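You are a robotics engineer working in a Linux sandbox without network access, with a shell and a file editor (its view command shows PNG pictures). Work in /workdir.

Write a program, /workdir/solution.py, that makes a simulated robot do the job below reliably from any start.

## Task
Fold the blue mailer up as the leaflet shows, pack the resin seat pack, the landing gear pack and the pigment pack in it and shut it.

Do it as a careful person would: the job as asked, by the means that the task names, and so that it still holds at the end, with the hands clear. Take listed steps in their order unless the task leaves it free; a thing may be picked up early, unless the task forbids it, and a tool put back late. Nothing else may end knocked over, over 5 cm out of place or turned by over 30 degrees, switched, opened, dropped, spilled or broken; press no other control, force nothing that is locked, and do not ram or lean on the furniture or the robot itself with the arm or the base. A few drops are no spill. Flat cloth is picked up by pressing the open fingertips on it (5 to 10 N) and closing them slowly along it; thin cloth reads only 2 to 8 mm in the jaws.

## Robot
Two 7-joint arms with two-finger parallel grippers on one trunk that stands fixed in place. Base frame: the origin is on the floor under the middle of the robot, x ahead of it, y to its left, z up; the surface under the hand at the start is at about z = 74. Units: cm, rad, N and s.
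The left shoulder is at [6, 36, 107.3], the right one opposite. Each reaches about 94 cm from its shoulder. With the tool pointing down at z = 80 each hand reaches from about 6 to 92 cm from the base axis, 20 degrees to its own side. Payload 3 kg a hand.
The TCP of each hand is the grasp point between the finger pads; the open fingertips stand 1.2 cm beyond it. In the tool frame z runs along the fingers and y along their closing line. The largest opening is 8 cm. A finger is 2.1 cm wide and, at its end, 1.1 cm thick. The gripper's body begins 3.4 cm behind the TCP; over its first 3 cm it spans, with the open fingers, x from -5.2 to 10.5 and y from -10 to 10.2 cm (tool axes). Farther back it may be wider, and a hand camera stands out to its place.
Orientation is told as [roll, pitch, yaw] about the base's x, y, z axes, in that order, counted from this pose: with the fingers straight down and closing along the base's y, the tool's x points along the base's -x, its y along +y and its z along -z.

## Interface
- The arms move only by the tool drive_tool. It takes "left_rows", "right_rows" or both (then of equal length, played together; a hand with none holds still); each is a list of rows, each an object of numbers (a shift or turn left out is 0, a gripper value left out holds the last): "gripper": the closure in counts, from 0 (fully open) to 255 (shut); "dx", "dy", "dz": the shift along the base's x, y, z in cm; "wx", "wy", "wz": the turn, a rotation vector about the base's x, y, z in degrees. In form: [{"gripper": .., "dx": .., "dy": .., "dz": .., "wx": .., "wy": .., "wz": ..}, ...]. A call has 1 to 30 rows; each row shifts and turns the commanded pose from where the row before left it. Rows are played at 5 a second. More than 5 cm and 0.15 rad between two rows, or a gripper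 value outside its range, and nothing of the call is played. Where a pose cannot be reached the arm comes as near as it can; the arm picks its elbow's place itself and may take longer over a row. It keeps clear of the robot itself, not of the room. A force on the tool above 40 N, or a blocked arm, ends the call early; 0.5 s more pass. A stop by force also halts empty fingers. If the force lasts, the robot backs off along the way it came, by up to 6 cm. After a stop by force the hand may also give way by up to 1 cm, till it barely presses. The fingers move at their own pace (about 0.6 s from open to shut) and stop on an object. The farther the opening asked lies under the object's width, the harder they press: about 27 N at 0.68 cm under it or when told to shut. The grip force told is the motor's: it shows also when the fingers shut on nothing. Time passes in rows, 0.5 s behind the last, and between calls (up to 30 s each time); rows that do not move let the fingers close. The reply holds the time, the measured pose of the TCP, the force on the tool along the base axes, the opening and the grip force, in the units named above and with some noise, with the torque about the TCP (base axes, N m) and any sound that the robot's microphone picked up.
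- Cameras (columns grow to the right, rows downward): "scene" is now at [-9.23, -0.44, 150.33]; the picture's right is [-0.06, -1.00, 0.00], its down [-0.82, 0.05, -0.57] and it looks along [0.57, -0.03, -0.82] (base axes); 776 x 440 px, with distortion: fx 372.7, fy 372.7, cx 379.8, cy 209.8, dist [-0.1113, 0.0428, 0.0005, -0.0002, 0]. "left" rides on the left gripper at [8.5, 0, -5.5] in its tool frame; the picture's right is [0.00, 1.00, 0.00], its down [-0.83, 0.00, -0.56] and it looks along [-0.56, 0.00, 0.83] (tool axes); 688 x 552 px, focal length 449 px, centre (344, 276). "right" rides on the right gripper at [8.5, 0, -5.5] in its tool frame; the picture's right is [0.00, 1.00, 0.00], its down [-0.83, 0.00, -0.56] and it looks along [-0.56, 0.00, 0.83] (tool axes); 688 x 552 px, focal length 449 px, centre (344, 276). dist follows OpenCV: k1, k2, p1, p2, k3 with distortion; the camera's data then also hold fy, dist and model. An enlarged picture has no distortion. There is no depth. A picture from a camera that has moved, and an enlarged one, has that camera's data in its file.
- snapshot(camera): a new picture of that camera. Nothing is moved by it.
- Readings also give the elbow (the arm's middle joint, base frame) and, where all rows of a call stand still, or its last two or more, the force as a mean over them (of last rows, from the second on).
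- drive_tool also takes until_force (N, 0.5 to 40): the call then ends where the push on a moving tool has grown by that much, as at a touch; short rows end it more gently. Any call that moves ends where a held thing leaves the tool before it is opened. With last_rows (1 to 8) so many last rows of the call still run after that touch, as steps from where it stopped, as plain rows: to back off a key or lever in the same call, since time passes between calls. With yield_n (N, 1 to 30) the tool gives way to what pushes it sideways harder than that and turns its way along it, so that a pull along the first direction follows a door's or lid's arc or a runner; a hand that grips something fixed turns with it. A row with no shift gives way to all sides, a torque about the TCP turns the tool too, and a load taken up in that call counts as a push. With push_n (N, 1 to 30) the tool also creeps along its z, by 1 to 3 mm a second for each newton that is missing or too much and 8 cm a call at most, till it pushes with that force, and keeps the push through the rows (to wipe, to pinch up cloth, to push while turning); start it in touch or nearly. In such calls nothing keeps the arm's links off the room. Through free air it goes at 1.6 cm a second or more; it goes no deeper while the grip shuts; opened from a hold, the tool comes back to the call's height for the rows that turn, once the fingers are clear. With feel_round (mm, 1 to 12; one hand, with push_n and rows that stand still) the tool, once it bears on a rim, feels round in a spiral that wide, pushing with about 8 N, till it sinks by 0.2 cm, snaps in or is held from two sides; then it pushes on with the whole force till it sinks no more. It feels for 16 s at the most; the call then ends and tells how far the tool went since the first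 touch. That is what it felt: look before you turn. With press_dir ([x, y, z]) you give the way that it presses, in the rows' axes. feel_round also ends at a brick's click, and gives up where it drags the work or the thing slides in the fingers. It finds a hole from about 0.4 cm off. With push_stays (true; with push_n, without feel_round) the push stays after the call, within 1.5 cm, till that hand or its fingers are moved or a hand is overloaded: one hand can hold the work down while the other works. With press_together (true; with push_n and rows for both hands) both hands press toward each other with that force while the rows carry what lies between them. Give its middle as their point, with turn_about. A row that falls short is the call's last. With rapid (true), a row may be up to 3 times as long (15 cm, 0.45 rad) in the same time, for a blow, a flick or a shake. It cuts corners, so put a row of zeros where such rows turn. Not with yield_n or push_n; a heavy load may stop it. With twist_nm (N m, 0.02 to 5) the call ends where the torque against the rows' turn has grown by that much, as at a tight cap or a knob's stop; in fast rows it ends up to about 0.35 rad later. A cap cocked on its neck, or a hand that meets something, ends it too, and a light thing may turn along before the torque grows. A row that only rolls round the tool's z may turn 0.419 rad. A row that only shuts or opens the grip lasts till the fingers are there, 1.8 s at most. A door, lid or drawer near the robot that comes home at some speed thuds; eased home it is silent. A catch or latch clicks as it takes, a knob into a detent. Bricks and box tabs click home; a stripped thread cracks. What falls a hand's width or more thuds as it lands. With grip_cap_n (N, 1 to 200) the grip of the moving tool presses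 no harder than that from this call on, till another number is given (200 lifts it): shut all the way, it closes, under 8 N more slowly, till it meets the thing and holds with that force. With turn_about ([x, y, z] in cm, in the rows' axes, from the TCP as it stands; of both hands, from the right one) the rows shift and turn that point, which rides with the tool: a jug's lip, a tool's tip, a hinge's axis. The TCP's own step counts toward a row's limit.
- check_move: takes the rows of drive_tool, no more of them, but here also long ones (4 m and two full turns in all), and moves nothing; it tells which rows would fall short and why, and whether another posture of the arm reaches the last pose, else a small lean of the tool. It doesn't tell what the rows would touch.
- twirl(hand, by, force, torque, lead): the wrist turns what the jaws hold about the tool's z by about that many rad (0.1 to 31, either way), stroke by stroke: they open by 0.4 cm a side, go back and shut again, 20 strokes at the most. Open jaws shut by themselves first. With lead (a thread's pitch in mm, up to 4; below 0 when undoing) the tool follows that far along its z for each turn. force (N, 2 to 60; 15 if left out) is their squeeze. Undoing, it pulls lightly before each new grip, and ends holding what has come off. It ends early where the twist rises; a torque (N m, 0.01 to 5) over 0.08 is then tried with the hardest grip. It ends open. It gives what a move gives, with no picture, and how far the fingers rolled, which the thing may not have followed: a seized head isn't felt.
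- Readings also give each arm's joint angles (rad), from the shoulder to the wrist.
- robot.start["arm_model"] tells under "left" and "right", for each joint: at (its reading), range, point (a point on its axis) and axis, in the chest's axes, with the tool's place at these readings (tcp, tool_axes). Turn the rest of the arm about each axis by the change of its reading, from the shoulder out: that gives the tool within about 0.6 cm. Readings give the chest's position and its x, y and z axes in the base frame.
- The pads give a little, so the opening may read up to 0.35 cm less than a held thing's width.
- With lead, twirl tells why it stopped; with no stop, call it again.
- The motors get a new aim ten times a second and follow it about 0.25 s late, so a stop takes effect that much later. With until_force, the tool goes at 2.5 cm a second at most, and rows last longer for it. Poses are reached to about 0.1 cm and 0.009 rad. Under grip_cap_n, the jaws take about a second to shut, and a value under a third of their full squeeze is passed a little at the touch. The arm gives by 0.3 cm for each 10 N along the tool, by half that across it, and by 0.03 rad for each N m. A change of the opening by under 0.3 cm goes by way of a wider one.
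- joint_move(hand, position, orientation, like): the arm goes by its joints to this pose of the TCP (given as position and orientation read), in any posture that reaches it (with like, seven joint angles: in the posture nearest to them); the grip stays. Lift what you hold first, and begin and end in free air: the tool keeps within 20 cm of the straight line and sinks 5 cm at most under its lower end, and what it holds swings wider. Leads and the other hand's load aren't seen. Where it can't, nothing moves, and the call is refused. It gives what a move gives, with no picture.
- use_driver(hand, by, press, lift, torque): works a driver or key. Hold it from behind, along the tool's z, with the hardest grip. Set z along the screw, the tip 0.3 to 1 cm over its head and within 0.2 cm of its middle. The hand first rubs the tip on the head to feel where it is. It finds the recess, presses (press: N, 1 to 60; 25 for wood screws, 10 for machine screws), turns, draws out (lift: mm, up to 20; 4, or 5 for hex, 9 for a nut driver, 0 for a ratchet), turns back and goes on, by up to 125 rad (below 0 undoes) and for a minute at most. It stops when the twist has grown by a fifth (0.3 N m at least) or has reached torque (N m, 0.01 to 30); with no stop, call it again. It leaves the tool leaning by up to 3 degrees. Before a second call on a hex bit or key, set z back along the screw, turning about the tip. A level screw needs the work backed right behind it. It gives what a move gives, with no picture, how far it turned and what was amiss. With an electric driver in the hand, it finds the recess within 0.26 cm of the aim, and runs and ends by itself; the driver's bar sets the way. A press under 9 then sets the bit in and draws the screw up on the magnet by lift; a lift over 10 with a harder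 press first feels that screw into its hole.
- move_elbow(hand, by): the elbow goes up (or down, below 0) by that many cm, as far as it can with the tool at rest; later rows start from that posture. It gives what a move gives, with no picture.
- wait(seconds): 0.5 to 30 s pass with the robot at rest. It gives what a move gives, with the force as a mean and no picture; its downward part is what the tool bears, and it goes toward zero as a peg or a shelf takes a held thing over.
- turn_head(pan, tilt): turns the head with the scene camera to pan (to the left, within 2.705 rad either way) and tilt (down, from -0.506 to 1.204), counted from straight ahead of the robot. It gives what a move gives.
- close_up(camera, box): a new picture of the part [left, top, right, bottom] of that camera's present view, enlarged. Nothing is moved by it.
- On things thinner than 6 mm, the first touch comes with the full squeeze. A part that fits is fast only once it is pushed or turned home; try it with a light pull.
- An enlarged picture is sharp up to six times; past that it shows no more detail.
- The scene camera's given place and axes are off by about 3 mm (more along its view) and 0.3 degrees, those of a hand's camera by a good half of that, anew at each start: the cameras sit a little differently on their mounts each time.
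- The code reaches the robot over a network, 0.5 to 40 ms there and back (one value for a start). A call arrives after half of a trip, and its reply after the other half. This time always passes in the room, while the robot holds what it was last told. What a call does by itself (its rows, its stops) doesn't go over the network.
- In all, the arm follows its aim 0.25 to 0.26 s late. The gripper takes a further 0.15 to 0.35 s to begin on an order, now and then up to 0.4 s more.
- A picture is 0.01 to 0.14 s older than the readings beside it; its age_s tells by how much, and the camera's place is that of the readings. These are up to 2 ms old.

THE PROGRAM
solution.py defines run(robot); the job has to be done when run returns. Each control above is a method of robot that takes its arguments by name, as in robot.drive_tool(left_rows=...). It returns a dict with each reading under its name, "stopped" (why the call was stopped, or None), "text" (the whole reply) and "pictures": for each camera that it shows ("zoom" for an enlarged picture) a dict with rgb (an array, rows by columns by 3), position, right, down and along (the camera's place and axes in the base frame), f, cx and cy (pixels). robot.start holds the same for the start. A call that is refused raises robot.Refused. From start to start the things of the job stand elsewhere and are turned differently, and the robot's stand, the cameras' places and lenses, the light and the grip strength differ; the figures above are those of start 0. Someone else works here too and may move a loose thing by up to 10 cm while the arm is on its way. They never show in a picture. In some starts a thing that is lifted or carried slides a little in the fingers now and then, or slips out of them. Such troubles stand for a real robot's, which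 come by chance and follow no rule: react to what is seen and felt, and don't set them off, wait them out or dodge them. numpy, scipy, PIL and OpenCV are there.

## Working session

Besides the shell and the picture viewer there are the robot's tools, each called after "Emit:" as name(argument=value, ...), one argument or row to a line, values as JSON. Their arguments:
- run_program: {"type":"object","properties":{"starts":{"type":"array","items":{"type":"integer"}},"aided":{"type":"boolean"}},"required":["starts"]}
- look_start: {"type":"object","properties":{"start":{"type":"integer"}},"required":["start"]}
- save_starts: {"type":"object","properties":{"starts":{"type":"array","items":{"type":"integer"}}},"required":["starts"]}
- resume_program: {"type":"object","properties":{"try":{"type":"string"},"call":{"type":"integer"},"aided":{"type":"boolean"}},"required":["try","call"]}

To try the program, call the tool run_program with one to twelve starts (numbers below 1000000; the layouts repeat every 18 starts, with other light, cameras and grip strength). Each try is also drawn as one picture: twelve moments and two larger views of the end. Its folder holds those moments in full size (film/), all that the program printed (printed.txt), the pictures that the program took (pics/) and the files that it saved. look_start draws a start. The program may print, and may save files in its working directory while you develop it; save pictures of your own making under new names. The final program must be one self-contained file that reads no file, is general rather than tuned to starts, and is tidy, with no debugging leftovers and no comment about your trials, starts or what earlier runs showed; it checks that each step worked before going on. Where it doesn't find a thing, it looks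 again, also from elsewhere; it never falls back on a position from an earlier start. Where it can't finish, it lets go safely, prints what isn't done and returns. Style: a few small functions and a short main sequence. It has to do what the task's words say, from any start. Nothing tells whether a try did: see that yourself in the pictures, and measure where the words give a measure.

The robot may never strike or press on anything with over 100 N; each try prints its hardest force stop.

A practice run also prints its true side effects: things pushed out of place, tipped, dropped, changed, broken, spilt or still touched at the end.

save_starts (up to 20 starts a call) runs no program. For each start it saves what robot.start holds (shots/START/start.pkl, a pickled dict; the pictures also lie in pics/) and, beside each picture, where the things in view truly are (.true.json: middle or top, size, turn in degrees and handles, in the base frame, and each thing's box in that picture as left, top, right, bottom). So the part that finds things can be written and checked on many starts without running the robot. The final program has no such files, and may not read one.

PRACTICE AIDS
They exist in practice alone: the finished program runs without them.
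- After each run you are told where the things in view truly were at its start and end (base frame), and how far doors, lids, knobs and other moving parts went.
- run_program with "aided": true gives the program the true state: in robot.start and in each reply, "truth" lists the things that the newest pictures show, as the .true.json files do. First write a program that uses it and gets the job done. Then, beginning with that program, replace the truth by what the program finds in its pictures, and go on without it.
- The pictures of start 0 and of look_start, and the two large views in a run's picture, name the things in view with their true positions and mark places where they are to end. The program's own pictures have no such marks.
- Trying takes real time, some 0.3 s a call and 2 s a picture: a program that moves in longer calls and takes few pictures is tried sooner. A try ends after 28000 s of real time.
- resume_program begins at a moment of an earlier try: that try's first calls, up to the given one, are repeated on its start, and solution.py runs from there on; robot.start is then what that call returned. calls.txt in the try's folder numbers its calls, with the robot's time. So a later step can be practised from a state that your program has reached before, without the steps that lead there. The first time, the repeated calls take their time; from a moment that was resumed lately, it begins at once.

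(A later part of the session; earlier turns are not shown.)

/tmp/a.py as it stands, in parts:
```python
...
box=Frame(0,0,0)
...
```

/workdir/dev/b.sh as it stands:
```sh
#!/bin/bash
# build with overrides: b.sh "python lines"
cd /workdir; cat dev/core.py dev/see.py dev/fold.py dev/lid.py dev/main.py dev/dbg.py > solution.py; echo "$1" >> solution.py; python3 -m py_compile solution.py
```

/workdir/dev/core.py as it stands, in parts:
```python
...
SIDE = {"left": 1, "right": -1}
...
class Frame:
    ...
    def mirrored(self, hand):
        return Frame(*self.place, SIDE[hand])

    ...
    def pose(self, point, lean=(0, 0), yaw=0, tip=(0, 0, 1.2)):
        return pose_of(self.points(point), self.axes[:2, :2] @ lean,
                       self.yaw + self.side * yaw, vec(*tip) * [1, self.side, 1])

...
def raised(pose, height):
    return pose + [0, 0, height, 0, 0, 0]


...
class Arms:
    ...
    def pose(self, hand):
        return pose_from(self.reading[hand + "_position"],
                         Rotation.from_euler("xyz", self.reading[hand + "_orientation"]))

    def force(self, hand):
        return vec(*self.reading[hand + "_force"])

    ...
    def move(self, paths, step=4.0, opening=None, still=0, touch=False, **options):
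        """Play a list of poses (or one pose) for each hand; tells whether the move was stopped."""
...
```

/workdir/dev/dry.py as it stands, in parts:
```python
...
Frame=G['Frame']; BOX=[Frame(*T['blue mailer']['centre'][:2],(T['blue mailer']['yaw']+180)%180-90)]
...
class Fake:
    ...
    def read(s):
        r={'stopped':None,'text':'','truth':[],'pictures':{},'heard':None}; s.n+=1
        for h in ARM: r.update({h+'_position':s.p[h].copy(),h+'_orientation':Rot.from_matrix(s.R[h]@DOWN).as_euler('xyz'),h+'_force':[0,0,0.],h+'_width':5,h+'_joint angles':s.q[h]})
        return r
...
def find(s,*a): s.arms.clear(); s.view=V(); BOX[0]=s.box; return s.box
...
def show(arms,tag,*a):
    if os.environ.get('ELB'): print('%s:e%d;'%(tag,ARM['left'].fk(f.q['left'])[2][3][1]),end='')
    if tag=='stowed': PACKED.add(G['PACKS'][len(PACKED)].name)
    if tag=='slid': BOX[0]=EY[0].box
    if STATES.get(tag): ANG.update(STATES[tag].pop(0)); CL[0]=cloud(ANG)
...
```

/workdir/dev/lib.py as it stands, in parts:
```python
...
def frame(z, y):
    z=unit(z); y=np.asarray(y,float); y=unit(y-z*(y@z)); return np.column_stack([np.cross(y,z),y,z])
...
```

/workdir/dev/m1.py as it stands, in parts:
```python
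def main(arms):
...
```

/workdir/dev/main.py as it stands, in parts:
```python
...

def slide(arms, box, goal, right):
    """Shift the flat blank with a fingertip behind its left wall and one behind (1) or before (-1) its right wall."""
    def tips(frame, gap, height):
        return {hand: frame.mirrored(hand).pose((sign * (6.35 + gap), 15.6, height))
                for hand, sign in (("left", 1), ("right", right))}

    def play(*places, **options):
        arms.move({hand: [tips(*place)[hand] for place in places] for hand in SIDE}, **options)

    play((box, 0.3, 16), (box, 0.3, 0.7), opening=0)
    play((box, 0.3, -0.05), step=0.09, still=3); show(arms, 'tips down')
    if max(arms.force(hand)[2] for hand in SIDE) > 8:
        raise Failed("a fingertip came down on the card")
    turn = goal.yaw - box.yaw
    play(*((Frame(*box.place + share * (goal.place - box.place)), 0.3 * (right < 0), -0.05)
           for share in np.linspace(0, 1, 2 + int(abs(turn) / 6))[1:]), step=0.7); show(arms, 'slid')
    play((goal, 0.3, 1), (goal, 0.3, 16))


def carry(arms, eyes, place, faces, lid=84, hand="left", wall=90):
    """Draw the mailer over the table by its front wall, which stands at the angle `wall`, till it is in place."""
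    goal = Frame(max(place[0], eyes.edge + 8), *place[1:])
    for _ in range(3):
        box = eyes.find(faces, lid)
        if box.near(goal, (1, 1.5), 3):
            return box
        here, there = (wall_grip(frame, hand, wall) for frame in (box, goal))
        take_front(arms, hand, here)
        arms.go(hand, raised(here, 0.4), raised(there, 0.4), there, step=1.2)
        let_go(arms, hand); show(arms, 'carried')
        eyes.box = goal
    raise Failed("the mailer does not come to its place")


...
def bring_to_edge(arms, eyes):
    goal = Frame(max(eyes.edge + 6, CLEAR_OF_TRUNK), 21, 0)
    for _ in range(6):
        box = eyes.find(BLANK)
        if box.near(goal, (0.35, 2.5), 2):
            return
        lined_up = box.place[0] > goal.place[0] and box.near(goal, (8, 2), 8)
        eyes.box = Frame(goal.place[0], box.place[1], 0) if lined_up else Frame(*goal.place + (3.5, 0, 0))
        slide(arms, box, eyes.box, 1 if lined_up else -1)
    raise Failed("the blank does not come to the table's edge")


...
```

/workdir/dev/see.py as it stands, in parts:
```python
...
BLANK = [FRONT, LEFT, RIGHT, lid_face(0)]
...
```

Emit:
run_program(
  starts=[14,1],
  aided=true,
)

```text
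start 14: the program ran to its end; ended at 53 s after 43 calls; force stops 7, the hardest at 40 N; side effects: none; picture: runs/089_start14/film.png
truly, at the start (base frame, cm): blue mailer middle [55.0, 15.7, 74.1], turned -54.0 degrees; resin seat pack middle [53.3, -33.9, 75.2], turned 155.0 degrees; blue mailer inside top [55.3, 15.9, 74.3], turned -54.0 degrees; landing gear pack middle [56.0, -27.3, 75.2], turned 158.0 degrees; pigment pack middle [58.7, -20.6, 75.2], turned 161.0 degrees; spares tray middle [56.0, -27.3, 74.4], turned 158.0 degrees; blue mailer back wall middle [61.5, 20.4, 74.1], turned to -0.0 degrees (shut 90.0, open 0.0); blue mailer front wall middle [48.4, 11.0, 74.1], turned to 0.0 degrees (shut 90.0, open 0.0); blue mailer right outer wall middle [62.4, 5.4, 74.1], turned to -0.0 degrees (shut 90.0, open 0.0); blue mailer right back ear middle [68.2, 10.8, 74.1], turned to 0.0 degrees (shut 90.0, open 0.0); blue mailer right front ear middle [55.4, 1.6, 74.1], turned to -0.0 degrees (shut 90.0, open 0.0); blue mailer right wall top middle [64.3, 2.7, 74.1], turned to -0.0 degrees (shut 90.0, open 0.0); blue mailer lid middle [67.9, 25.0, 74.1], turned to -0.0 degrees (shut 90.0, open 0.0); blue mailer left outer wall middle [47.5, 26.1, 74.1], turned to -0.0 degrees (shut 90.0, open 0.0); blue mailer left back ear middle [54.5, 29.9, 74.1], turned to 0.0 degrees (shut 90.0, open 0.0); blue mailer right inner wall middle [66.1, 0.2, 74.1], turned to -0.0 degrees (shut 90.0, open 0.0)
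truly, at the end (base frame, cm): blue mailer middle [50.3, 20.3, 74.2], turned -83.0 degrees; resin seat pack middle [53.3, -33.9, 75.2], turned 155.0 degrees; blue mailer inside top [50.7, 20.4, 74.3], turned -83.0 degrees; landing gear pack middle [56.0, -27.3, 75.2], turned 158.0 degrees; pigment pack middle [58.7, -20.6, 75.2], turned 161.0 degrees; blue mailer right front ear middle [43.7, 7.8, 74.2], turned to 0.2 degrees (shut 90.0, open 0.0); blue mailer left back ear middle [56.8, 32.9, 74.2], turned to 0.0 degrees (shut 90.0, open 0.0); blue mailer left wall top middle [48.4, 36.2, 74.2], turned to -0.0 degrees (shut 90.0, open 0.0); blue mailer left outer wall middle [48.8, 33.0, 74.2], turned to 0.0 degrees (shut 90.0, open 0.0); blue mailer left inner wall middle [48.1, 39.4, 74.2], turned to -0.0 degrees (shut 90.0, open 0.0); blue mailer right wall top middle [52.1, 4.5, 74.2], turned to -0.0 degrees (shut 90.0, open 0.0); blue mailer right outer wall middle [51.7, 7.7, 74.2], turned to 0.0 degrees (shut 90.0, open 0.0); blue mailer right inner wall middle [52.4, 1.3, 74.2], turned to -0.0 degrees (shut 90.0, open 0.0); blue mailer left lid wing middle [64.9, 32.9, 74.2], turned to 0.0 degrees (shut 90.0, open 0.0); blue mailer left front ear middle [41.1, 31.1, 74.2], turned to 0.0 degrees (shut 90.0, open 0.0); blue mailer front wall middle [42.3, 19.4, 74.2], turned to -0.0 degrees (shut 90.0, open 0.0)
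truly, parts that move: blue mailer back wall turns from 90 (shut) to 0 (open) degrees: -0 at the start, -0 to -0 on the way, -0 at the end; blue mailer front wall turns from 90 (shut) to 0 (open) degrees: 0 at the start, 0 to 0 on the way, -0 at the end; blue mailer right outer wall turns from 90 (shut) to 0 (open) degrees: -0 at the start, -0 to -0 on the way, 0 at the end; blue mailer right back ear turns from 90 (shut) to 0 (open) degrees: 0 at the start, 0 to 0 on the way, 0 at the end; blue mailer right front ear turns from 90 (shut) to 0 (open) degrees: -0 at the start, -0 to 0.9 on the way, 0.2 at the end; blue mailer right wall top turns from 90 (shut) to 0 (open) degrees: -0 at the start, -0 to -0 on the way, -0 at the end; blue mailer lid turns from 90 (shut) to 0 (open) degrees: -0 at the start, -0 to -0 on the way, -0 at the end; blue mailer left outer wall turns from 90 (shut) to 0 (open) degrees: -0 at the start, -0 to -0 on the way, 0 at the end

start 1: the program ran to its end; ended at 54 s after 43 calls; force stops 0; side effects: mailer right front ear is still touched; mailer left side is still touched; picture: runs/089_start1/film.png
truly, at the start (base frame, cm): blue mailer middle [59.6, 5.2, 74.1], turned -106.0 degrees; resin seat pack middle [65.7, -21.7, 75.2], turned -1.0 degrees; blue mailer inside top [60.0, 5.0, 74.3], turned -106.0 degrees; landing gear pack middle [66.0, -28.9, 75.2], turned 2.0 degrees; pigment pack middle [66.2, -36.1, 75.2], turned 5.0 degrees; spares tray middle [66.0, -28.9, 74.4], turned 2.0 degrees; blue mailer front wall middle [51.9, 7.4, 74.1], turned to 0.0 degrees (shut 90.0, open 0.0); blue mailer right front ear middle [48.8, -3.9, 74.1], turned to -0.0 degrees (shut 90.0, open 0.0); blue mailer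 right inner wall middle [54.3, -13.2, 74.1], turned to -0.0 degrees (shut 90.0, open 0.0); blue mailer right outer wall middle [56.1, -7.1, 74.1], turned to -0.0 degrees (shut 90.0, open 0.0); blue mailer left front ear middle [55.3, 18.6, 74.1], turned to -0.0 degrees (shut 90.0, open 0.0); blue mailer right wall top middle [55.2, -10.2, 74.1], turned to -0.0 degrees (shut 90.0, open 0.0); blue mailer right back ear middle [64.0, -8.3, 74.1], turned to 0.0 degrees (shut 90.0, open 0.0); blue mailer left outer wall middle [63.2, 17.4, 74.1], turned to -0.0 degrees (shut 90.0, open 0.0); blue mailer back wall middle [67.4, 2.9, 74.1], turned to -0.0 degrees (shut 90.0, open 0.0); blue mailer right lid wing middle [72.0, -9.7, 74.1], turned to 0.0 degrees (shut 90.0, open 0.0)
truly, at the end (base frame, cm): blue mailer middle [54.4, 20.5, 74.2], turned -90.0 degrees; resin seat pack middle [65.7, -21.7, 75.2], turned -1.0 degrees; blue mailer inside top [54.8, 20.5, 74.3], turned -90.0 degrees; landing gear pack middle [66.0, -28.9, 75.2], turned 2.0 degrees; pigment pack middle [66.2, -36.1, 75.2], turned 5.0 degrees; blue mailer right front ear middle [46.5, 8.8, 74.2], turned to 0.0 degrees (shut 90.0, open 0.0); blue mailer left back ear middle [62.4, 32.2, 74.2], turned to 0.0 degrees (shut 90.0, open 0.0); blue mailer left wall top middle [54.5, 36.5, 74.2], turned to 0.1 degrees (shut 90.0, open 0.0); blue mailer left inner wall middle [54.5, 39.6, 74.2], turned to -0.0 degrees (shut 90.0, open 0.0); blue mailer right wall top middle [54.4, 4.5, 74.2], turned to -0.0 degrees (shut 90.0, open 0.0); blue mailer left outer wall middle [54.5, 33.2, 74.2], turned to -0.0 degrees (shut 90.0, open 0.0); blue mailer right outer wall middle [54.4, 7.7, 74.2], turned to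 0.0 degrees (shut 90.0, open 0.0); blue mailer right inner wall middle [54.3, 1.3, 74.2], turned to -0.0 degrees (shut 90.0, open 0.0); blue mailer left lid wing middle [70.5, 31.2, 74.2], turned to 0.0 degrees (shut 90.0, open 0.0); blue mailer left front ear middle [46.6, 32.3, 74.2], turned to 0.0 degrees (shut 90.0, open 0.0); blue mailer front wall middle [46.4, 20.5, 74.2], turned to 0.0 degrees (shut 90.0, open 0.0)
truly, parts that move: blue mailer front wall turns from 90 (shut) to 0 (open) degrees: 0 at the start, 0 to 0 on the way, 0 at the end; blue mailer right front ear turns from 90 (shut) to 0 (open) degrees: -0 at the start, -0 to -0 on the way, 0 at the end; blue mailer right inner wall turns from 90 (shut) to 0 (open) degrees: -0 at the start, -0 to -0 on the way, -0 at the end; blue mailer right outer wall turns from 90 (shut) to 0 (open) degrees: -0 at the start, -0 to -0 on the way, 0 at the end; blue mailer left front ear turns from 90 (shut) to 0 (open) degrees: -0 at the start, -0 to -0 on the way, 0 at the end; blue mailer right wall top turns from 90 (shut) to 0 (open) degrees: -0 at the start, -0 to -0 on the way, -0 at the end; blue mailer right back ear turns from 90 (shut) to 0 (open) degrees: 0 at the start, 0 to 0 on the way, 0 at the end; blue mailer left outer wall turns from 90 (shut) to 0 (open) degrees: -0 at the start, -0 to -0 on the way, -0 at the end
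```

```bash
cd /workdir; for d in $(ls -d runs/*|tail -2); do echo $d; tail -n +5 $d/log.txt | cut -c1-200; done
```

```text
runs/089_start1
13 edge 44.6
13 STEP raise the lid [[-0.266, 0.004, -0.537, 0.193, -0.316, 0.091], [59.73, 5.27, -16.1], 44.6, [184, 98, 575, 321]]
14 find 0 [ 59.73   5.27 -16.09] 0.99 ('err', array([ 0.13,  0.07, -0.09]))
19 tips down |  | [59.6, 5.2, 74.1] -106.0 0 FL [-1. -0.  2.] FR [-0. -0.  3.] w 0.00 0.02 e43
21 rel [ 0.28 -0.53  0.2 ] -0.24758231647193263 [ 2. -1.  2.] [-1. -4.  5.] [0.   0.03 0.05] [-0.01 -0.1   0.05]
23 rel [ 0.31 -0.43  0.1 ] -0.5887111967926657 [ 2. -3.  3.] [ 0. -3.  4.] [ 0.03 -0.07  0.04] [-0.   -0.07  0.05]
25 rel [ 0.37 -0.44  0.2 ] 0.07015992288659945 [ 2. -3.  4.] [ 2. -3.  3.] [ 0.07 -0.07  0.05] [-0.   -0.08  0.03]
27 rel [ 0.34 -0.46  0.2 ] -0.27096895743413185 [ 0. -3.  4.] [ 0. -2.  5.] [-0.03 -0.03  0.06] [-0.08 -0.05  0.05]
29 rel [ 0.4  -0.47  0.2 ] -0.6120978377548667 [ 1. -3.  4.] [-0. -3.  3.] [-0.02  0.    0.06] [-0.05 -0.06  0.06]
31 rel [ 0.36 -0.49  0.2 ] 0.04677328192440022 [ 0. -3.  4.] [-1. -4.  4.] [0.   0.02 0.07] [-0.08 -0.09  0.05]
33 rel [ 0.4 -0.4  0.1] -0.2943555983963311 [ 1. -2.  2.] [ 1. -4.  4.] [0.   0.04 0.06] [-0.03 -0.08  0.05]
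35 rel [ 0.37 -0.53  0.2 ] 0.3645155212829341 [ 1. -1.  3.] [ 0. -4.  4.] [0.04 0.01 0.06] [-0.03 -0.13  0.05]
37 rel [ 0.42 -0.44  0.2 ] 0.023386640962201 [ 1. -2.  4.] [-0. -3.  3.] [0.08 0.   0.06] [-0.09 -0.05  0.05]
39 rel [ 0.38 -0.36  0.2 ] -0.3177422393585321 [ 2. -0.  3.] [-6. -4. 12.] [0.04 0.07 0.06] [-0.13 -0.01  0.06]
41 rel [ 0.34 -0.38  0.2 ] -0.6588711196792651 [ 2. -3.  2.] [-1. -1.  2.] [ 0.05 -0.01  0.05] [-0.03  0.02  0.03]
43 rel [ 0.3 -0.5  0.2] 0.0 [ 1. -4.  3.] [-1. -4.  4.] [0.   0.   0.06] [-0.08 -0.13  0.06]
runs/089_start14
13 edge 39.5
13 STEP raise the lid [[0.096, -0.026, -0.103, 0.111, -0.039, 0.118], [54.95, 15.76, 35.67], 39.5, [162, 85, 597, 334]]
14 find 0 [54.95 15.76 35.7 ] 0.99 ('err', array([-0.05,  0.06, -0.3 ]))
19 tips down |  | [55.0, 15.7, 74.1] -54.0 0 FL [0. 0. 0.] FR [-1. -1.  2.] w 0.01 0.01 e47
21 rel [ 0.07 -0.16  0.2 ] 1.2756566779856442 [ 0. -0.  0.] [-1. -0.  0.] [-0.07 -0.04  0.12] [-0.13 -0.04  0.05]
23 rel [ 0.33 -0.11  0.2 ] 2.2505969799869447 [-2. -2.  3.] [-2. -2.  3.] [-0.12 -0.09  0.05] [ 0.06 -0.1   0.07]
24 stopped in row 2 (left hand): the force on the tool passed its limit at 40 N (the readings [-2.7 -0.2  4.5] [ 0.  -0.2  1. ]
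25 rel [ 0.49 -0.66  0.2 ] 4.225537281988252 [-3.  1.  4.] [-0. -0.  1.] [-0.58 -0.32  0.05] [ 1.06 -0.91  0.08]
26 stopped in row 5 (left hand): the force on the tool passed its limit at 40 N (the readings [-0.7  0.1  0.8] [-1.3 -0.1 -0.1]
27 rel [ 0.31 -0.37  0.2 ] 3.2004775839895565 [-1.  0.  1.] [-1.  0. -0.] [-0.4  -0.12  0.08] [ 0.38 -0.42  0.07]
28 stopped in row 3 (left hand): the force on the tool passed its limit at 40 N (the readings [-1.3  0.7  1. ] [ 0.2 -0.9 -0.4]
29 rel [ 0.41 -0.42  0.2 ] 3.1754178859908606 [-1.  1.  1.] [-0. -1. -0.] [-0.34 -0.17  0.06] [ 0.55 -0.52  0.13]
31 rel [ 0.44 -0.02  0.2 ] 2.1503581879921683 [ 1.  1. -0.] [ 0. -2.  2.] [ 0.05 -0.05  0.06] [ 0.02 -0.02  0.04]
33 rel [ 0.43 -0.03  0.2 ] 2.1252984899934724 [-2.  1.  4.] [ 2. -3.  4.] [ 0.02 -0.01  0.05] [0.06 0.01 0.04]
34 stopped in row 3 (left hand): the force on the tool passed its limit at 40 N (the readings [-1.6  0.3  1.2] [-0.5 -0.4  1. ]
35 rel [ 0.49 -0.16  0.2 ] 3.1002387919947765 [-2.  1.  1.] [-1. -0.  1.] [-0.17 -0.05  0.06] [ 0.47 -0.3   0.06]
36 stopped in row 3 (left hand): the force on the tool passed its limit at 40 N (the readings [-0.5  0.4 -0.7] [-0.6  0.3  0.8]
37 rel [ 0.48 -0.27  0.2 ] 3.075179093996084 [-0.  0. -1.] [-1.  0.  1.] [-0.16 -0.17  0.04] [ 0.61 -0.39  0.05]
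39 rel [0.61 0.01 0.2 ] 2.0501193959973882 [-2. -0.  4.] [-1. -1.  0.] [-0.05  0.11  0.06] [-0.05 -0.07  0.1 ]
40 stopped in row 2 (left hand): the force on the tool passed its limit at 40 N (the readings [-0.2 -0.4  0.2] [ 0.1  0.4 -0.1]
41 rel [ 0.89 -0.31  0.2 ] 4.025059697998692 [-0. -0.  0.] [ 0.  0. -0.] [-0.35 -0.04  0.06] [ 1.1 -0.7  0.1]
42 stopped in row 3 (left hand): the force on the tool passed its limit at 40 N (the readings [-0.6  0.2  0.9] [-0.4  0.   1.3]
43 rel [ 1.3 -0.7  0.2] 7.0 [-1.  0.  1.] [-0.  0.  1.] [-0.61 -0.15  0.09] [ 1.94 -1.16  0.1 ]
```

```bash
cd /workdir; dev/b.sh "
def slide2(arms, box, goal, low, step, gap=0.3):
    def tips(frame, gap, height):
        return {hand: frame.mirrored(hand).pose((sign * (6.35 + gap), 15.6, height)) for hand, sign in (('left', 1), ('right', -1))}
    def play(*places, **options):
        return arms.move({hand: [tips(*place)[hand] for place in places] for hand in SIDE}, **options)
    play((box, 0.3, 16), (box, 0.3, 0.7), opening=0)
    play((box, 0.3, low), step=0.09, still=3)
    log('variant', low, step, gap, [round(arms.pose(h)[2] - 75.2, 2) for h in SIDE])
    for k in range(3):
        play(*[(Frame(*box.place + share * (goal.place - box.place)), gap, low) for share in np.linspace(k / 3, (k + 1) / 3, 4)[1:]], step=step, touch=True)
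        f = Frame(*box.place + (k + 1) / 3 * (goal.place - box.place))
        arms.call('snapshot', camera='scene'); m = TRUTH['blue mailer']
        log('rel', f.local(vec(*m['centre'])), round(m['yaw'] + 90 - f.yaw), *[(arms.force(h) @ f.axes).round() for h in SIDE], [round(arms.pose(h)[2] - 75.2, 2) for h in SIDE])
    arms.move({h: raised(arms.aim[h], 14) for h in SIDE})
def start_lid(arms, eyes):
    for low, step, gap in ((0.1, 0.7, .3), (0.15, 0.7, .3), (-0.05, 0.3, .3), (0.1, 0.7, 0)):
        for goal in (Frame(49, 21, 0), Frame(54, 12, 40)):
            slide2(arms, eyes.find(BLANK), goal, low, step, gap); eyes.box = goal
    raise Halt()
"
```

```text
(no output)
```

Emit:
run_program(
  starts=[13],
  aided=true,
)

```text
start 13: the program ran to its end; ended at 220 s after 121 calls; force stops 5, the hardest at 40 N; side effects: none; picture: runs/090_start13/film.png
truly, at the start (base frame, cm): blue mailer middle [53.3, 16.5, 74.1], turned -83.0 degrees; resin seat pack middle [51.8, -32.4, 75.2], turned 169.0 degrees; blue mailer inside top [53.7, 16.5, 74.3], turned -83.0 degrees; landing gear pack middle [52.7, -25.3, 75.2], turned 172.0 degrees; pigment pack middle [53.7, -18.2, 75.2], turned 175.0 degrees; spares tray middle [52.7, -25.3, 74.4], turned 172.0 degrees; blue mailer left outer wall middle [51.7, 29.1, 74.1], turned to -0.0 degrees (shut 90.0, open 0.0); blue mailer front wall middle [45.4, 15.4, 74.1], turned to 0.0 degrees (shut 90.0, open 0.0); blue mailer left front ear middle [44.0, 27.1, 74.1], turned to -0.0 degrees (shut 90.0, open 0.0); blue mailer left wall top middle [51.3, 32.3, 74.1], turned to -0.0 degrees (shut 90.0, open 0.0); blue mailer left back ear middle [59.7, 29.1, 74.1], turned to 0.0 degrees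 (shut 90.0, open 0.0); blue mailer back wall middle [61.3, 17.5, 74.1], turned to -0.0 degrees (shut 90.0, open 0.0); blue mailer left inner wall middle [50.9, 35.5, 74.1], turned to -0.0 degrees (shut 90.0, open 0.0); blue mailer right inner wall middle [55.8, -2.5, 74.1], turned to -0.0 degrees (shut 90.0, open 0.0); blue mailer right front ear middle [47.0, 3.8, 74.1], turned to -0.0 degrees (shut 90.0, open 0.0); blue mailer right outer wall middle [55.0, 3.8, 74.1], turned to -0.0 degrees (shut 90.0, open 0.0)
truly, at the end (base frame, cm): blue mailer middle [53.1, 11.9, 74.2], turned -52.0 degrees; resin seat pack middle [51.8, -32.4, 75.2], turned 169.0 degrees; blue mailer inside top [53.4, 12.2, 74.3], turned -52.0 degrees; landing gear pack middle [52.7, -25.3, 75.2], turned 172.0 degrees; pigment pack middle [53.7, -18.2, 75.2], turned 175.0 degrees; blue mailer left back ear middle [52.2, 26.0, 74.2], turned to -0.0 degrees (shut 90.0, open 0.0); blue mailer right wall top middle [62.9, -0.8, 74.2], turned to -0.1 degrees (shut 90.0, open 0.0); blue mailer right front ear middle [54.0, -2.2, 74.2], turned to 1.3 degrees (shut 90.0, open 0.0); blue mailer right inner wall middle [64.8, -3.2, 74.2], turned to 0.1 degrees (shut 90.0, open 0.0); blue mailer left wall top middle [43.4, 24.6, 74.2], turned to 0.1 degrees (shut 90.0, open 0.0); blue mailer right outer wall middle [60.9, 1.8, 74.2], turned to 0.0 degrees (shut 90.0, open 0.0); blue mailer left outer wall middle [45.3, 22.0, 74.2], turned to -0.0 degrees (shut 90.0, open 0.0); blue mailer left inner wall middle [41.4, 27.1, 74.2], turned to -0.1 degrees (shut 90.0, open 0.0); blue mailer left lid wing middle [59.2, 30.2, 74.2], turned to 0.2 degrees (shut 90.0, open 0.0); blue mailer right back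 ear middle [66.5, 7.4, 74.2], turned to 1.1 degrees (shut 90.0, open 0.0); blue mailer left front ear middle [39.7, 16.4, 74.2], turned to 0.2 degrees (shut 90.0, open 0.0)
truly, parts that move: blue mailer left outer wall turns from 90 (shut) to 0 (open) degrees: -0 at the start, -0 to 0.5 on the way, -0 at the end; blue mailer front wall turns from 90 (shut) to 0 (open) degrees: 0 at the start, -0.4 to 0 on the way, -0.4 at the end; blue mailer left front ear turns from 90 (shut) to 0 (open) degrees: -0 at the start, -0 to 1.2 on the way, 0.2 at the end; blue mailer left wall top turns from 90 (shut) to 0 (open) degrees: -0 at the start, -0.4 to 0.2 on the way, 0.1 at the end; blue mailer left back ear turns from 90 (shut) to 0 (open) degrees: 0 at the start, -0.2 to 1.5 on the way, -0 at the end; blue mailer back wall turns from 90 (shut) to 0 (open) degrees: -0 at the start, -0.1 to 0.1 on the way, 0.1 at the end; blue mailer left inner wall turns from 90 (shut) to 0 (open) degrees: -0 at the start, -1 to -0 on the way, -0.1 at the end; blue mailer right inner wall turns from 90 (shut) to 0 (open) degrees: -0 at the start, -0 to 1 on the way, 0.1 at the end
```

```bash
cd /workdir; for d in $(ls -d runs/*|tail -1); do echo $d; tail -n +7 $d/log.txt | grep -v find| sed 's/np.float64//g; s/the force on the tool passed its limit at 40 N//' | cut -c1-200; done
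```

```text
runs/090_start13
16 variant 0.1 0.7 0.3 [(0.05), (0.02)]
18 rel [ 0.56 -0.29  0.2 ] 1 [-0.  1. -0.] [-0. -1.  1.] [(0.03), (-0.01)]
20 rel [ 0.73 -0.3   0.2 ] 1 [ 2. -0.  2.] [ 0. -1.  1.] [(0.02), (0.01)]
22 rel [ 0.7 -0.3  0.2] 1 [3. 1. 2.] [-2. -3. -1.] [(0.02), (0.01)]
30 variant 0.1 0.7 0.3 [(0.11), (0.06)]
32 rel [-0.04  0.46  0.2 ] -2 [0. 0. 1.] [-0. -0.  0.] [(0.03), (0.05)]
34 rel [0.01 0.52 0.1 ] -1 [-0.  1.  0.] [-0. -0.  1.] [(0.08), (0.01)]
36 rel [-0.04  0.42  0.2 ] -1 [-1. -1. -0.] [0. 0. 0.] [(0.04), (0.01)]
44 variant 0.15 0.7 0.3 [(0.03), (0.12)]
46 rel [-0.14  0.02  0.2 ] 3 [-1.  2.  2.] [-1. -5.  0.] [(0.02), (0.07)]
48 rel [-0.06  0.04  0.2 ] 2 [1. 1. 0.] [-2. -2. -1.] [(0.17), (0.17)]
50 rel [-0.1  0.1  0.1] 2 [ 1.  2. -0.] [-1. -3.  1.] [(0.13), (0.02)]
58 variant 0.15 0.7 0.3 [(0.2), (0.08)]
60 rel [-0.03  0.61  0.2 ] -1 [-1.  1.  0.] [ 1. -0.  0.] [(0.11), (0.1)]
62 rel [-0.52  0.71  0.2 ] -3 [-0.  0. -1.] [-0.  1.  3.] [(0.18), (0.3)]
64 rel [-0.85  0.85  0.2 ] -4 [-1. -0.  0.] [0. 2. 5.] [(0.08), (0.29)]
72 variant -0.05 0.3 0.3 [(0.0), (0.01)]
74 rel [-0.29 -0.11  0.2 ] 2 [0. 0. 0.] [-0.  0.  0.] [(0.01), (0.0)]
76 rel [ 0.04 -0.02  0.2 ] 2 [-1.  0.  0.] [-0. -1. -0.] [(0.01), (-0.01)]
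77 stopped in row 8 (left hand):  (the readings [1.  7.6 3.6] [-3.3 -2.5  0.1]
78 rel [ 1.2 -2.2  0.2] 10 [1. 8. 4.] [-3. -2.  0.] [(0.16), (0.01)]
86 variant -0.05 0.3 0.3 [(0.0), (-0.02)]
87 stopped in row 7 (right hand):  (the reading [0.3 1.3 0.5] [0.2 0.1 0.4]
88 rel [-0.22  2.43  0.2 ] -8 [1. 1. 0.] [0. 0. 0.] [(0.03), (0.04)]
89 stopped in row 23 (right hand):  (the readin [-0.4  1.1 -0.8] [ 0.  -0.5  0.1]
90 rel [-0.04  1.47  0.2 ] -6 [ 0.  1. -1.] [-0. -0.  0.] [(0.13), (0.01)]
92 rel [0.12 0.29 0.2 ] -1 [-0.  1.  2.] [-1. -1.  0.] [(0.01), (0.01)]
100 variant 0.1 0.7 0 [(0.08), (0.17)]
102 rel [ 0.23 -0.03  0.2 ] 2 [ 0. -1. -0.] [ 0. -1. -0.] [(0.08), (0.01)]
104 rel [0.5  0.13 0.2 ] 2 [-0. -1.  0.] [ 1.  0. -0.] [(0.05), (0.03)]
106 rel [0.6 0.1 0.2] 2 [ 0.  2. -0.] [-0. -2.  0.] [(0.04), (0.09)]
114 variant 0.1 0.7 0 [(0.14), (0.06)]
115 stopped in row 8 (right hand):  (the reading [-0.2 -0.3  0.4] [ 0.   0.4 -0.7]
116 rel [-0.61  1.9   0.2 ] -6 [-0. -0.  0.] [ 0.  0. -1.] [(0.15), (0.01)]
117 stopped in row 3 (right hand):  (the reading [0.9 0.7 0.2] [-0.7 -0.2  0.7]
118 rel [-0.43  5.22  0.2 ] -16 [1. 0. 0.] [-1.  0.  1.] [(0.2), (0.01)]
120 rel [-0.75  0.5   0.1 ] -2 [1. 2. 3.] [ 0. -1.  1.] [(-0.01), (0.32)]
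```

```bash
cd /workdir; dev/b.sh "
def slide2(arms, box, goal, low, lean, **opt):
    def tips(frame, gap, height):
        return {hand: frame.mirrored(hand).pose((sign * (6.35 + gap), 14.5, height), (0, lean), tip=(0, -1.1, 1.2)) for hand, sign in (('left', 1), ('right', -1))}
    def play(*places, **options):
        return arms.move({hand: [tips(*place)[hand] for place in places] for hand in SIDE}, **options)
    play((box, 0.3, 16), (box, 0.3, 0.7), opening=0)
    play((box, 0.3, low), step=0.09, still=3)
    log('variant', low, lean, opt)
    for k in range(2):
        play(*[(Frame(*box.place + share * (goal.place - box.place)), .3, low) for share in np.linspace(k / 2, (k + 1) / 2, 5)[1:]], step=.7, touch=True, **opt)
        f = Frame(*box.place + (k + 1) / 2 * (goal.place - box.place))
        arms.call('snapshot', camera='scene'); m = TRUTH['blue mailer']
        log('rel', f.local(vec(*m['centre']))[:2], round(m['yaw'] + 90 - f.yaw), *[(arms.force(h) @ f.axes).round() for h in SIDE], vec(*[(arms.pose(h) - tips(f, .3, 0)[h])[2] for h in SIDE]))
    arms.move({h: raised(arms.aim[h], 14) for h in SIDE})
    arms.aim = {h: arms.pose(h) for h in SIDE}
def start_lid(arms, eyes):
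    for low, lean, opt in ((0.0, 0, dict(push_n=2)), (-0.05, -6, {}), (0.0, -6, dict(push_n=3))):
        for goal in (Frame(49, 21, 0), Frame(54, 12, 40)) * 2:
            slide2(arms, eyes.find(BLANK), goal, low, lean, **opt); eyes.box = goal
    raise Halt()
"
```

```text
(no output)
```

Emit:
run_program(
  starts=[14],
  aided=true,
)

```text
start 14: the program ran to its end; ended at 58 s after 31 calls; force stops 3, the hardest at 40 N; side effects: none; picture: runs/091_start14/film.png
truly, at the start (base frame, cm): blue mailer middle [55.0, 15.7, 74.1], turned -54.0 degrees; resin seat pack middle [53.3, -33.9, 75.2], turned 155.0 degrees; blue mailer inside top [55.3, 15.9, 74.3], turned -54.0 degrees; landing gear pack middle [56.0, -27.3, 75.2], turned 158.0 degrees; pigment pack middle [58.7, -20.6, 75.2], turned 161.0 degrees; spares tray middle [56.0, -27.3, 74.4], turned 158.0 degrees; blue mailer back wall middle [61.5, 20.4, 74.1], turned to -0.0 degrees (shut 90.0, open 0.0); blue mailer front wall middle [48.4, 11.0, 74.1], turned to 0.0 degrees (shut 90.0, open 0.0); blue mailer right outer wall middle [62.4, 5.4, 74.1], turned to -0.0 degrees (shut 90.0, open 0.0); blue mailer right back ear middle [68.2, 10.8, 74.1], turned to 0.0 degrees (shut 90.0, open 0.0); blue mailer right front ear middle [55.4, 1.6, 74.1], turned to -0.0 degrees (shut 90.0, open 0.0); blue mailer right wall top middle [64.3, 2.7, 74.1], turned to -0.0 degrees (shut 90.0, open 0.0); blue mailer lid middle [67.9, 25.0, 74.1], turned to -0.0 degrees (shut 90.0, open 0.0); blue mailer left outer wall middle [47.5, 26.1, 74.1], turned to -0.0 degrees (shut 90.0, open 0.0); blue mailer left back ear middle [54.5, 29.9, 74.1], turned to 0.0 degrees (shut 90.0,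 open 0.0); blue mailer right inner wall middle [66.1, 0.2, 74.1], turned to -0.0 degrees (shut 90.0, open 0.0)
truly, at the end (base frame, cm): blue mailer middle [50.6, 19.9, 74.2], turned -80.0 degrees; resin seat pack middle [53.3, -33.9, 75.2], turned 155.0 degrees; blue mailer inside top [51.0, 20.0, 74.3], turned -80.0 degrees; landing gear pack middle [56.0, -27.3, 75.2], turned 158.0 degrees; pigment pack middle [58.7, -20.6, 75.2], turned 161.0 degrees; blue mailer right front ear middle [44.7, 7.0, 74.2], turned to 1.2 degrees (shut 90.0, open 0.0); blue mailer left back ear middle [56.4, 32.8, 74.2], turned to 1.2 degrees (shut 90.0, open 0.0); blue mailer left wall top middle [47.9, 35.7, 74.2], turned to -0.1 degrees (shut 90.0, open 0.0); blue mailer right wall top middle [53.2, 4.1, 74.2], turned to 0.1 degrees (shut 90.0, open 0.0); blue mailer left outer wall middle [48.4, 32.5, 74.2], turned to 0.1 degrees (shut 90.0, open 0.0); blue mailer right outer wall middle [52.7, 7.3, 74.2], turned to 0.2 degrees (shut 90.0, open 0.0); blue mailer left inner wall middle [47.4, 38.8, 74.2], turned to -0.1 degrees (shut 90.0, open 0.0); blue mailer right inner wall middle [53.7, 1.0, 74.2], turned to 0.1 degrees (shut 90.0, open 0.0); blue mailer left lid wing middle [64.5, 33.2, 74.2], turned to 0.0 degrees (shut 90.0, open 0.0); blue mailer left front ear middle [40.8, 30.2, 74.2], turned to -0.0 degrees (shut 90.0, open 0.0); blue mailer right back ear middle [60.3, 9.6, 74.2], turned to 0.0 degrees (shut 90.0, open 0.0)
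truly, parts that move: blue mailer back wall turns from 90 (shut) to 0 (open) degrees: -0 at the start, -0.1 to -0 on the way, -0.1 at the end; blue mailer front wall turns from 90 (shut) to 0 (open) degrees: 0 at the start, 0 to 0 on the way, -0 at the end; blue mailer right outer wall turns from 90 (shut) to 0 (open) degrees: -0 at the start, -0 to 0.2 on the way, 0.2 at the end; blue mailer right back ear turns from 90 (shut) to 0 (open) degrees: 0 at the start, 0 to 0 on the way, 0 at the end; blue mailer right front ear turns from 90 (shut) to 0 (open) degrees: -0 at the start, -0 to 1.2 on the way, 1.2 at the end; blue mailer right wall top turns from 90 (shut) to 0 (open) degrees: -0 at the start, -0 to 0.1 on the way, 0.1 at the end; blue mailer lid turns from 90 (shut) to 0 (open) degrees: -0 at the start, -0 to -0 on the way, 0 at the end; blue mailer left outer wall turns from 90 (shut) to 0 (open) degrees: -0 at the start, -0 to 0.1 on the way, 0.1 at the end
Trouble: a move was stopped: stopped in row 8 (left hand): the force on the tool passed its limit at 40 N (the readings are from after the stop); the commanded pose is now the measured one
```

```bash
cd /workdir; for d in $(ls -d runs/*|tail -1); do echo $d; tail -n +7 $d/log.txt | grep -v find| sed 's/np.float64//g; s/the force on the tool passed its limit at 40 N//' | cut -c1-200; done
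```

```text
runs/091_start14
16 variant 0.0 0 {'push_n': 2}
17 stopped in row 15 (left hand):  (the reading [-0.9  1.2 -0.4] [ 0.1 -1.2  0.7]
18 rel [ 0.46 -0.23] 4 [-0.  1. -0.] [-0. -1.  1.] [0.01 0.02]
19 stopped in row 12 (left hand):  (the reading [ 1.1  1.2 -0.1] [-0.5 -1.4 -0.7]
20 rel [ 1.6 -1.1] 10 [ 1.  1. -0.] [-0. -1. -1.] [-0.01  0.02]
28 stopped in row 8 (left hand):  (the readings [-0.2  0.1  0.1] [0.4 0.6 0.4]
28 TROUBLE a move was stopped: stopped in row 8 (left hand):  (the readings are from after the stop); the commanded pose is now the measured one
31 trouble |  | [50.6, 19.9, 74.2] -80.0 0 FL [-0.  0.  0.] FR [0. 1. 0.] w 0.00 0.01 e53
```

```bash
cd /workdir; dev/b.sh "
def slide2(arms, box, goal, low, lean, out, **opt):
    def tips(frame, gap, height):
        return {hand: frame.mirrored(hand).pose((sign * (6.35 + gap), out, height), (0, lean), tip=(0, -1.1, 1.2)) for hand, sign in (('left', 1), ('right', -1))}
    def play(*places, **options):
        return arms.move({hand: [tips(*place)[hand] for place in places] for hand in SIDE}, **options)
    play((box, 0.3, 16), (box, 0.3, 0.7), opening=0)
    log('variant', low, lean, out)
    play((box, 0.3, low), step=0.09, still=3, touch=True)
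    for k in range(2):
        play(*[(Frame(*box.place + share * (goal.place - box.place)), .3, low) for share in np.linspace(k / 2, (k + 1) / 2, 5)[1:]], step=.7, touch=True, **opt)
        f = Frame(*box.place + (k + 1) / 2 * (goal.place - box.place))
        arms.call('snapshot', camera='scene'); m = TRUTH['blue mailer']
        log('rel', f.local(vec(*m['centre']))[:2], round(m['yaw'] + 90 - f.yaw), *[(arms.force(h) @ f.axes).round() for h in SIDE], vec(*[(arms.pose(h) - tips(f, .3, 0)[h])[2] for h in SIDE]))
    arms.move({h: raised(arms.aim[h], 14) for h in SIDE})
def start_lid(arms, eyes):
    for low, lean, out in ((-0.25, 0, 14.5), (-0.05, -6, 14.5), (-0.05, 0, 15.0)):
        for goal in (Frame(49, 21, 0), Frame(54, 12, 40), Frame(49, 21, 0)):
            slide2(arms, eyes.find(BLANK), goal, low, lean, out); eyes.box = goal
        slide2(arms, eyes.find(BLANK), Frame(54, 12, 40), low, lean, out); eyes.box = Frame(54, 12, 40)
    raise Halt()
"
```

```text
(no output)
```

Emit:
run_program(
  starts=[14],
  aided=true,
)

```text
start 14: the program ran to its end; ended at 269 s after 153 calls; force stops 15, the hardest at 40 N; side effects: none; picture: runs/092_start14/film.png
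truly, at the start (base frame, cm): blue mailer middle [55.0, 15.7, 74.1], turned -54.0 degrees; resin seat pack middle [53.3, -33.9, 75.2], turned 155.0 degrees; blue mailer inside top [55.3, 15.9, 74.3], turned -54.0 degrees; landing gear pack middle [56.0, -27.3, 75.2], turned 158.0 degrees; pigment pack middle [58.7, -20.6, 75.2], turned 161.0 degrees; spares tray middle [56.0, -27.3, 74.4], turned 158.0 degrees; blue mailer back wall middle [61.5, 20.4, 74.1], turned to -0.0 degrees (shut 90.0, open 0.0); blue mailer front wall middle [48.4, 11.0, 74.1], turned to 0.0 degrees (shut 90.0, open 0.0); blue mailer right outer wall middle [62.4, 5.4, 74.1], turned to -0.0 degrees (shut 90.0, open 0.0); blue mailer right back ear middle [68.2, 10.8, 74.1], turned to 0.0 degrees (shut 90.0, open 0.0); blue mailer right front ear middle [55.4, 1.6, 74.1], turned to -0.0 degrees (shut 90.0, open 0.0); blue mailer right wall top middle [64.3, 2.7, 74.1], turned to -0.0 degrees (shut 90.0, open 0.0); blue mailer lid middle [67.9, 25.0, 74.1], turned to -0.0 degrees (shut 90.0, open 0.0); blue mailer left outer wall middle [47.5, 26.1, 74.1], turned to -0.0 degrees (shut 90.0, open 0.0); blue mailer left back ear middle [54.5, 29.9, 74.1], turned to 0.0 degrees (shut 90.0, open 0.0); blue mailer right inner wall middle [66.1, 0.2, 74.1], turned to -0.0 degrees (shut 90.0, open 0.0)
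truly, at the end (base frame, cm): blue mailer middle [53.2, 12.6, 74.1], turned -52.0 degrees; resin seat pack middle [53.3, -33.9, 75.2], turned 155.0 degrees; blue mailer inside top [53.5, 12.9, 74.3], turned -52.0 degrees; landing gear pack middle [56.0, -27.3, 75.2], turned 158.0 degrees; pigment pack middle [58.7, -20.6, 75.2], turned 161.0 degrees; blue mailer left back ear middle [52.2, 26.7, 74.2], turned to 0.5 degrees (shut 90.0, open 0.0); blue mailer right front ear middle [54.3, -1.5, 74.2], turned to 0.0 degrees (shut 90.0, open 0.0); blue mailer right wall top middle [63.1, 0.1, 74.2], turned to -0.0 degrees (shut 90.0, open 0.0); blue mailer right inner wall middle [65.1, -2.4, 74.2], turned to 0.0 degrees (shut 90.0, open 0.0); blue mailer left wall top middle [43.3, 25.2, 74.2], turned to 0.2 degrees (shut 90.0, open 0.0); blue mailer left outer wall middle [45.3, 22.6, 74.2], turned to 0.1 degrees (shut 90.0, open 0.0); blue mailer right outer wall middle [61.1, 2.6, 74.2], turned to 0.0 degrees (shut 90.0, open 0.0); blue mailer left inner wall middle [41.4, 27.6, 74.2], turned to 0.0 degrees (shut 90.0, open 0.0); blue mailer left lid wing middle [59.1, 31.0, 74.2], turned to 0.0 degrees (shut 90.0, open 0.0); blue mailer left front ear middle [39.7, 16.9, 74.2], turned to 0.0 degrees (shut 90.0, open 0.0); blue mailer right back ear middle [66.7, 8.3, 74.2], turned to 0.0 degrees (shut 90.0, open 0.0)
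truly, parts that move: blue mailer back wall turns from 90 (shut) to 0 (open) degrees: -0 at the start, -0.1 to -0 on the way, -0 at the end; blue mailer front wall turns from 90 (shut) to 0 (open) degrees: 0 at the start, 0 to 0 on the way, 0 at the end; blue mailer right outer wall turns from 90 (shut) to 0 (open) degrees: -0 at the start, -0 to 0.1 on the way, 0 at the end; blue mailer right back ear turns from 90 (shut) to 0 (open) degrees: 0 at the start, 0 to 0 on the way, 0 at the end; blue mailer right front ear turns from 90 (shut) to 0 (open) degrees: -0 at the start, -0 to 1.3 on the way, 0 at the end; blue mailer right wall top turns from 90 (shut) to 0 (open) degrees: -0 at the start, -0 to 0.1 on the way, -0 at the end; blue mailer lid turns from 90 (shut) to 0 (open) degrees: -0 at the start, -0 to -0 on the way, 0 at the end; blue mailer left outer wall turns from 90 (shut) to 0 (open) degrees: -0 at the start, -0.1 to 0.1 on the way, 0.1 at the end
```

```bash
cd /workdir; for d in $(ls -d runs/*|tail -1); do echo $d; tail -n +7 $d/log.txt | grep -v find| sed 's/np.float64//g; s/the force on the tool passed its limit at 40 N//; s/\. /,/g; s/  */ /g' | cut -c1-100; done
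```

```text
runs/092_start14
15 variant -0.25 0 14.5
17 stopped in row 2 (left hand): (the readings [-2.6 0.6 5.1] [-0.1 -0.1 0.1]
18 rel [ 1.92 -3.24] 17 [-2, 1, 5.] [-0,-0, 0.] [-0.02 0.01]
19 stopped in row 4 (left hand): (the readings [ 0, -0.4 -0.1] [-0.9 0, 0.8]
20 rel [ 5.5 -4.7] 33 [ 0,-0,-0.] [-1, 0, 1.] [0, 0.03]
27 variant -0.25 0 14.5
29 stopped in row 4 (left hand): (the readings [-3.4 -2.5 5.2] [-0.4 -0.2 0.5]
30 rel [0.96 0.93] -1 [-4, 0, 5.] [-0, 0, 0.] [-0.01 0, ]
31 stopped in row 5 (left hand): (the readings [ 0, 0.9 -0.5] [ 0.8 -0.6 1.8]
32 rel [2.01 1.31] -2 [ 1, 1,-0.] [ 0,-1, 2.] [0.05 0.01]
39 variant -0.25 0 14.5
40 stopped in row 9 (left hand): (the readings [ 0.8 0.6 -1,] [ 0.1 -1, 0.1]
41 stopped in row 5 (left hand): (the readings [ 0.1 -0.5 1.1] [-4.9 -2.3 9.7]
42 rel [ 1.28 -3.22] 16 [-0,-1, 1.] [-5,-1,10.] [0, 0.01]
43 stopped in row 5 (left hand): (the readings [-0.1 -0.7 0.8] [0.6 0.5 0.2]
44 rel [ 4.5 -5.3] 31 [-0,-1, 1.] [1,0,0.] [0.03 0.04]
51 variant -0.25 0 14.5
52 stopped in row 11 (left hand): (the reading [ 0.9 -0.3 -0.3] [-0.2 -0.1 0,]
53 stopped in row 2 (left hand): (the readings [0.6 0.6 0,] [0.3 1.2 0.4]
54 rel [0.82 1.62] -4 [1,0,0.] [1,1,0.] [ 0.04 -0.01]
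55 stopped in row 3 (left hand): (the readings [-0.4 0.4 -0.2] [-0.5 -0.4 -0.6]
56 rel [1.87 3, ] -9 [-0, 1,-0.] [-1, 0,-1.] [0.01 0, ]
63 variant -0.05 -6 14.5
66 rel [ 0.23 -0.08] 2 [ 1, 1,-0.] [-2,-3, 1.] [ 0.05 -0.01]
68 rel [ 0.2 -0.1] 2 [ 1, 1,-1.] [-0,-1,-1.] [0.03 0, ]
75 variant -0.05 -6 14.5
78 rel [-0.01 0.52] -2 [ 3,-0, 3.] [-3, 1, 4.] [ 0.01 -0.01]
80 rel [-0.1 0.35] -1 [2,1,4.] [ 0,-1, 1.] [-0.01 -0.02]
87 variant -0.05 -6 14.5
90 rel [-0.05 -0.05] 2 [1,2,1.] [-1,-3, 0.] [0.02 0.01]
92 rel [0,0.] 1 [-1,-1, 2.] [0,0,0.] [0, 0.04]
99 variant -0.05 -6 14.5
102 rel [-0.07 0.41] -2 [0,2,3.] [-1, 1, 2.] [-0.01 -0.01]
104 rel [0.04 0.36] -2 [1,2,3.] [-0, 0, 0.] [0.01 0.1 ]
111 variant -0.05 0 15.0
113 stopped in row 4 (left hand): (the readings [-1.3 -0.2 0.7] [ 0.4 -0.1 -0.8]
114 rel [ 0.76 -4.6 ] 19 [-1, 0, 1.] [ 0,-0,-1.] [-0.02 0.02]
115 stopped in row 7 (left hand): (the readings [-0.3 0.9 1.1] [-0.2 0.2 0.9]
116 rel [ 3.5 -6.5] 32 [-0, 1, 1.] [-0, 0, 1.] [0.04 0.04]
123 variant -0.05 0 15.0
125 stopped in row 4 (right hand): (the reading [0.6 0.7 0.3] [ 1.4 -1, 0.6]
126 rel [0.04 1.68] -3 [1,0,0.] [ 1,-2, 1.] [0.01 0.01]
128 rel [-0.15 0.91] -2 [ 1,-0, 3.] [-1,-0, 2.] [ 0, -0.01]
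135 variant -0.05 0 15.0
137 stopped in row 3 (left hand): (the readings [0, 0.2 0,] [0.9 0, 0.9]
138 rel [ 0.57 -4.37] 19 [0,0,0.] [ 1,-0, 1.] [0, 0.02]
139 stopped in row 3 (left hand): (the readings [-0.3 1.1 -1.2] [0.2 0.6 0.6]
140 rel [ 3.9 -7.8] 37 [-0, 1,-1.] [0,1,1.] [0.04 0.03]
147 variant -0.05 0 15.0
150 rel [-0.1 0.76] -1 [1,2,3.] [-0, 0,-0.] [0, 0.07]
152 rel [-0.16 1.05] -2 [0,2,4.] [ 1,-0, 0.] [0, 0.01]
```

```bash
cd /workdir; python3 - <<'E'
p='dev/main.py'; s=open(p).read()
a=s.index("def slide"); b=s.index("def carry")
s=s[:a]+'''def slide(arms, box, goal, right):
    """Shift the flat blank with a fingertip behind its left wall and one behind (1) or before (-1) its right wall."""
    def tips(frame, gap, height):       # leaning, so that they glide on an edge
        return {hand: frame.mirrored(hand).pose((sign * (6.35 + gap), 14.5, height), (0, -6), tip=(0, -1.1, 1.2))
                for hand, sign in (("left", 1), ("right", right))}

    def play(*places, **options):
        arms.move({hand: [tips(*place)[hand] for place in places] for hand in SIDE}, **options)

    play((box, 0.3, 16), (box, 0.3, 0.7), opening=0)
    play((box, 0.3, -0.05), step=0.09, still=3, touch=True); show(arms, 'tips down')
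    if max(arms.force(hand)[2] for hand in SIDE) < 8:
        shares = np.linspace(0, 1, 2 + int(abs(goal.yaw - box.yaw) / 6))[1:]
        play(*((Frame(*box.place + share * (goal.place - box.place)), 0.3 * (right < 0), -0.05) for share in shares),
             step=0.7, touch=True); show(arms, 'slid')
    arms.move({hand: [raised(arms.aim[hand], 1), raised(arms.aim[hand], 16)] for hand in SIDE})


'''+s[b:]
s=s.replace("    for _ in range(6):\n        box = eyes.find(BLANK)","    for _ in range(8):\n        box = eyes.find(BLANK)")
open(p,'w').write(s)
E
dev/b.sh ""; (C=0 python3 dev/dry.py 7 > /tmp/d1 & C=0 python3 dev/dry.py 14 > /tmp/d2; wait); cat /tmp/d1 /tmp/d2 | grep -E "slide|leaf|hh|arm"
```

```text
7 bring_to_edge/slide rleaf 2.25 @729; lsing 0.16 @732; lj 0.17 j3@732;
7 put_in/pick rsing 0.22 @762; rleaf 1.12 @761;
7 put_in/stow rleaf 1.68 @770;
```

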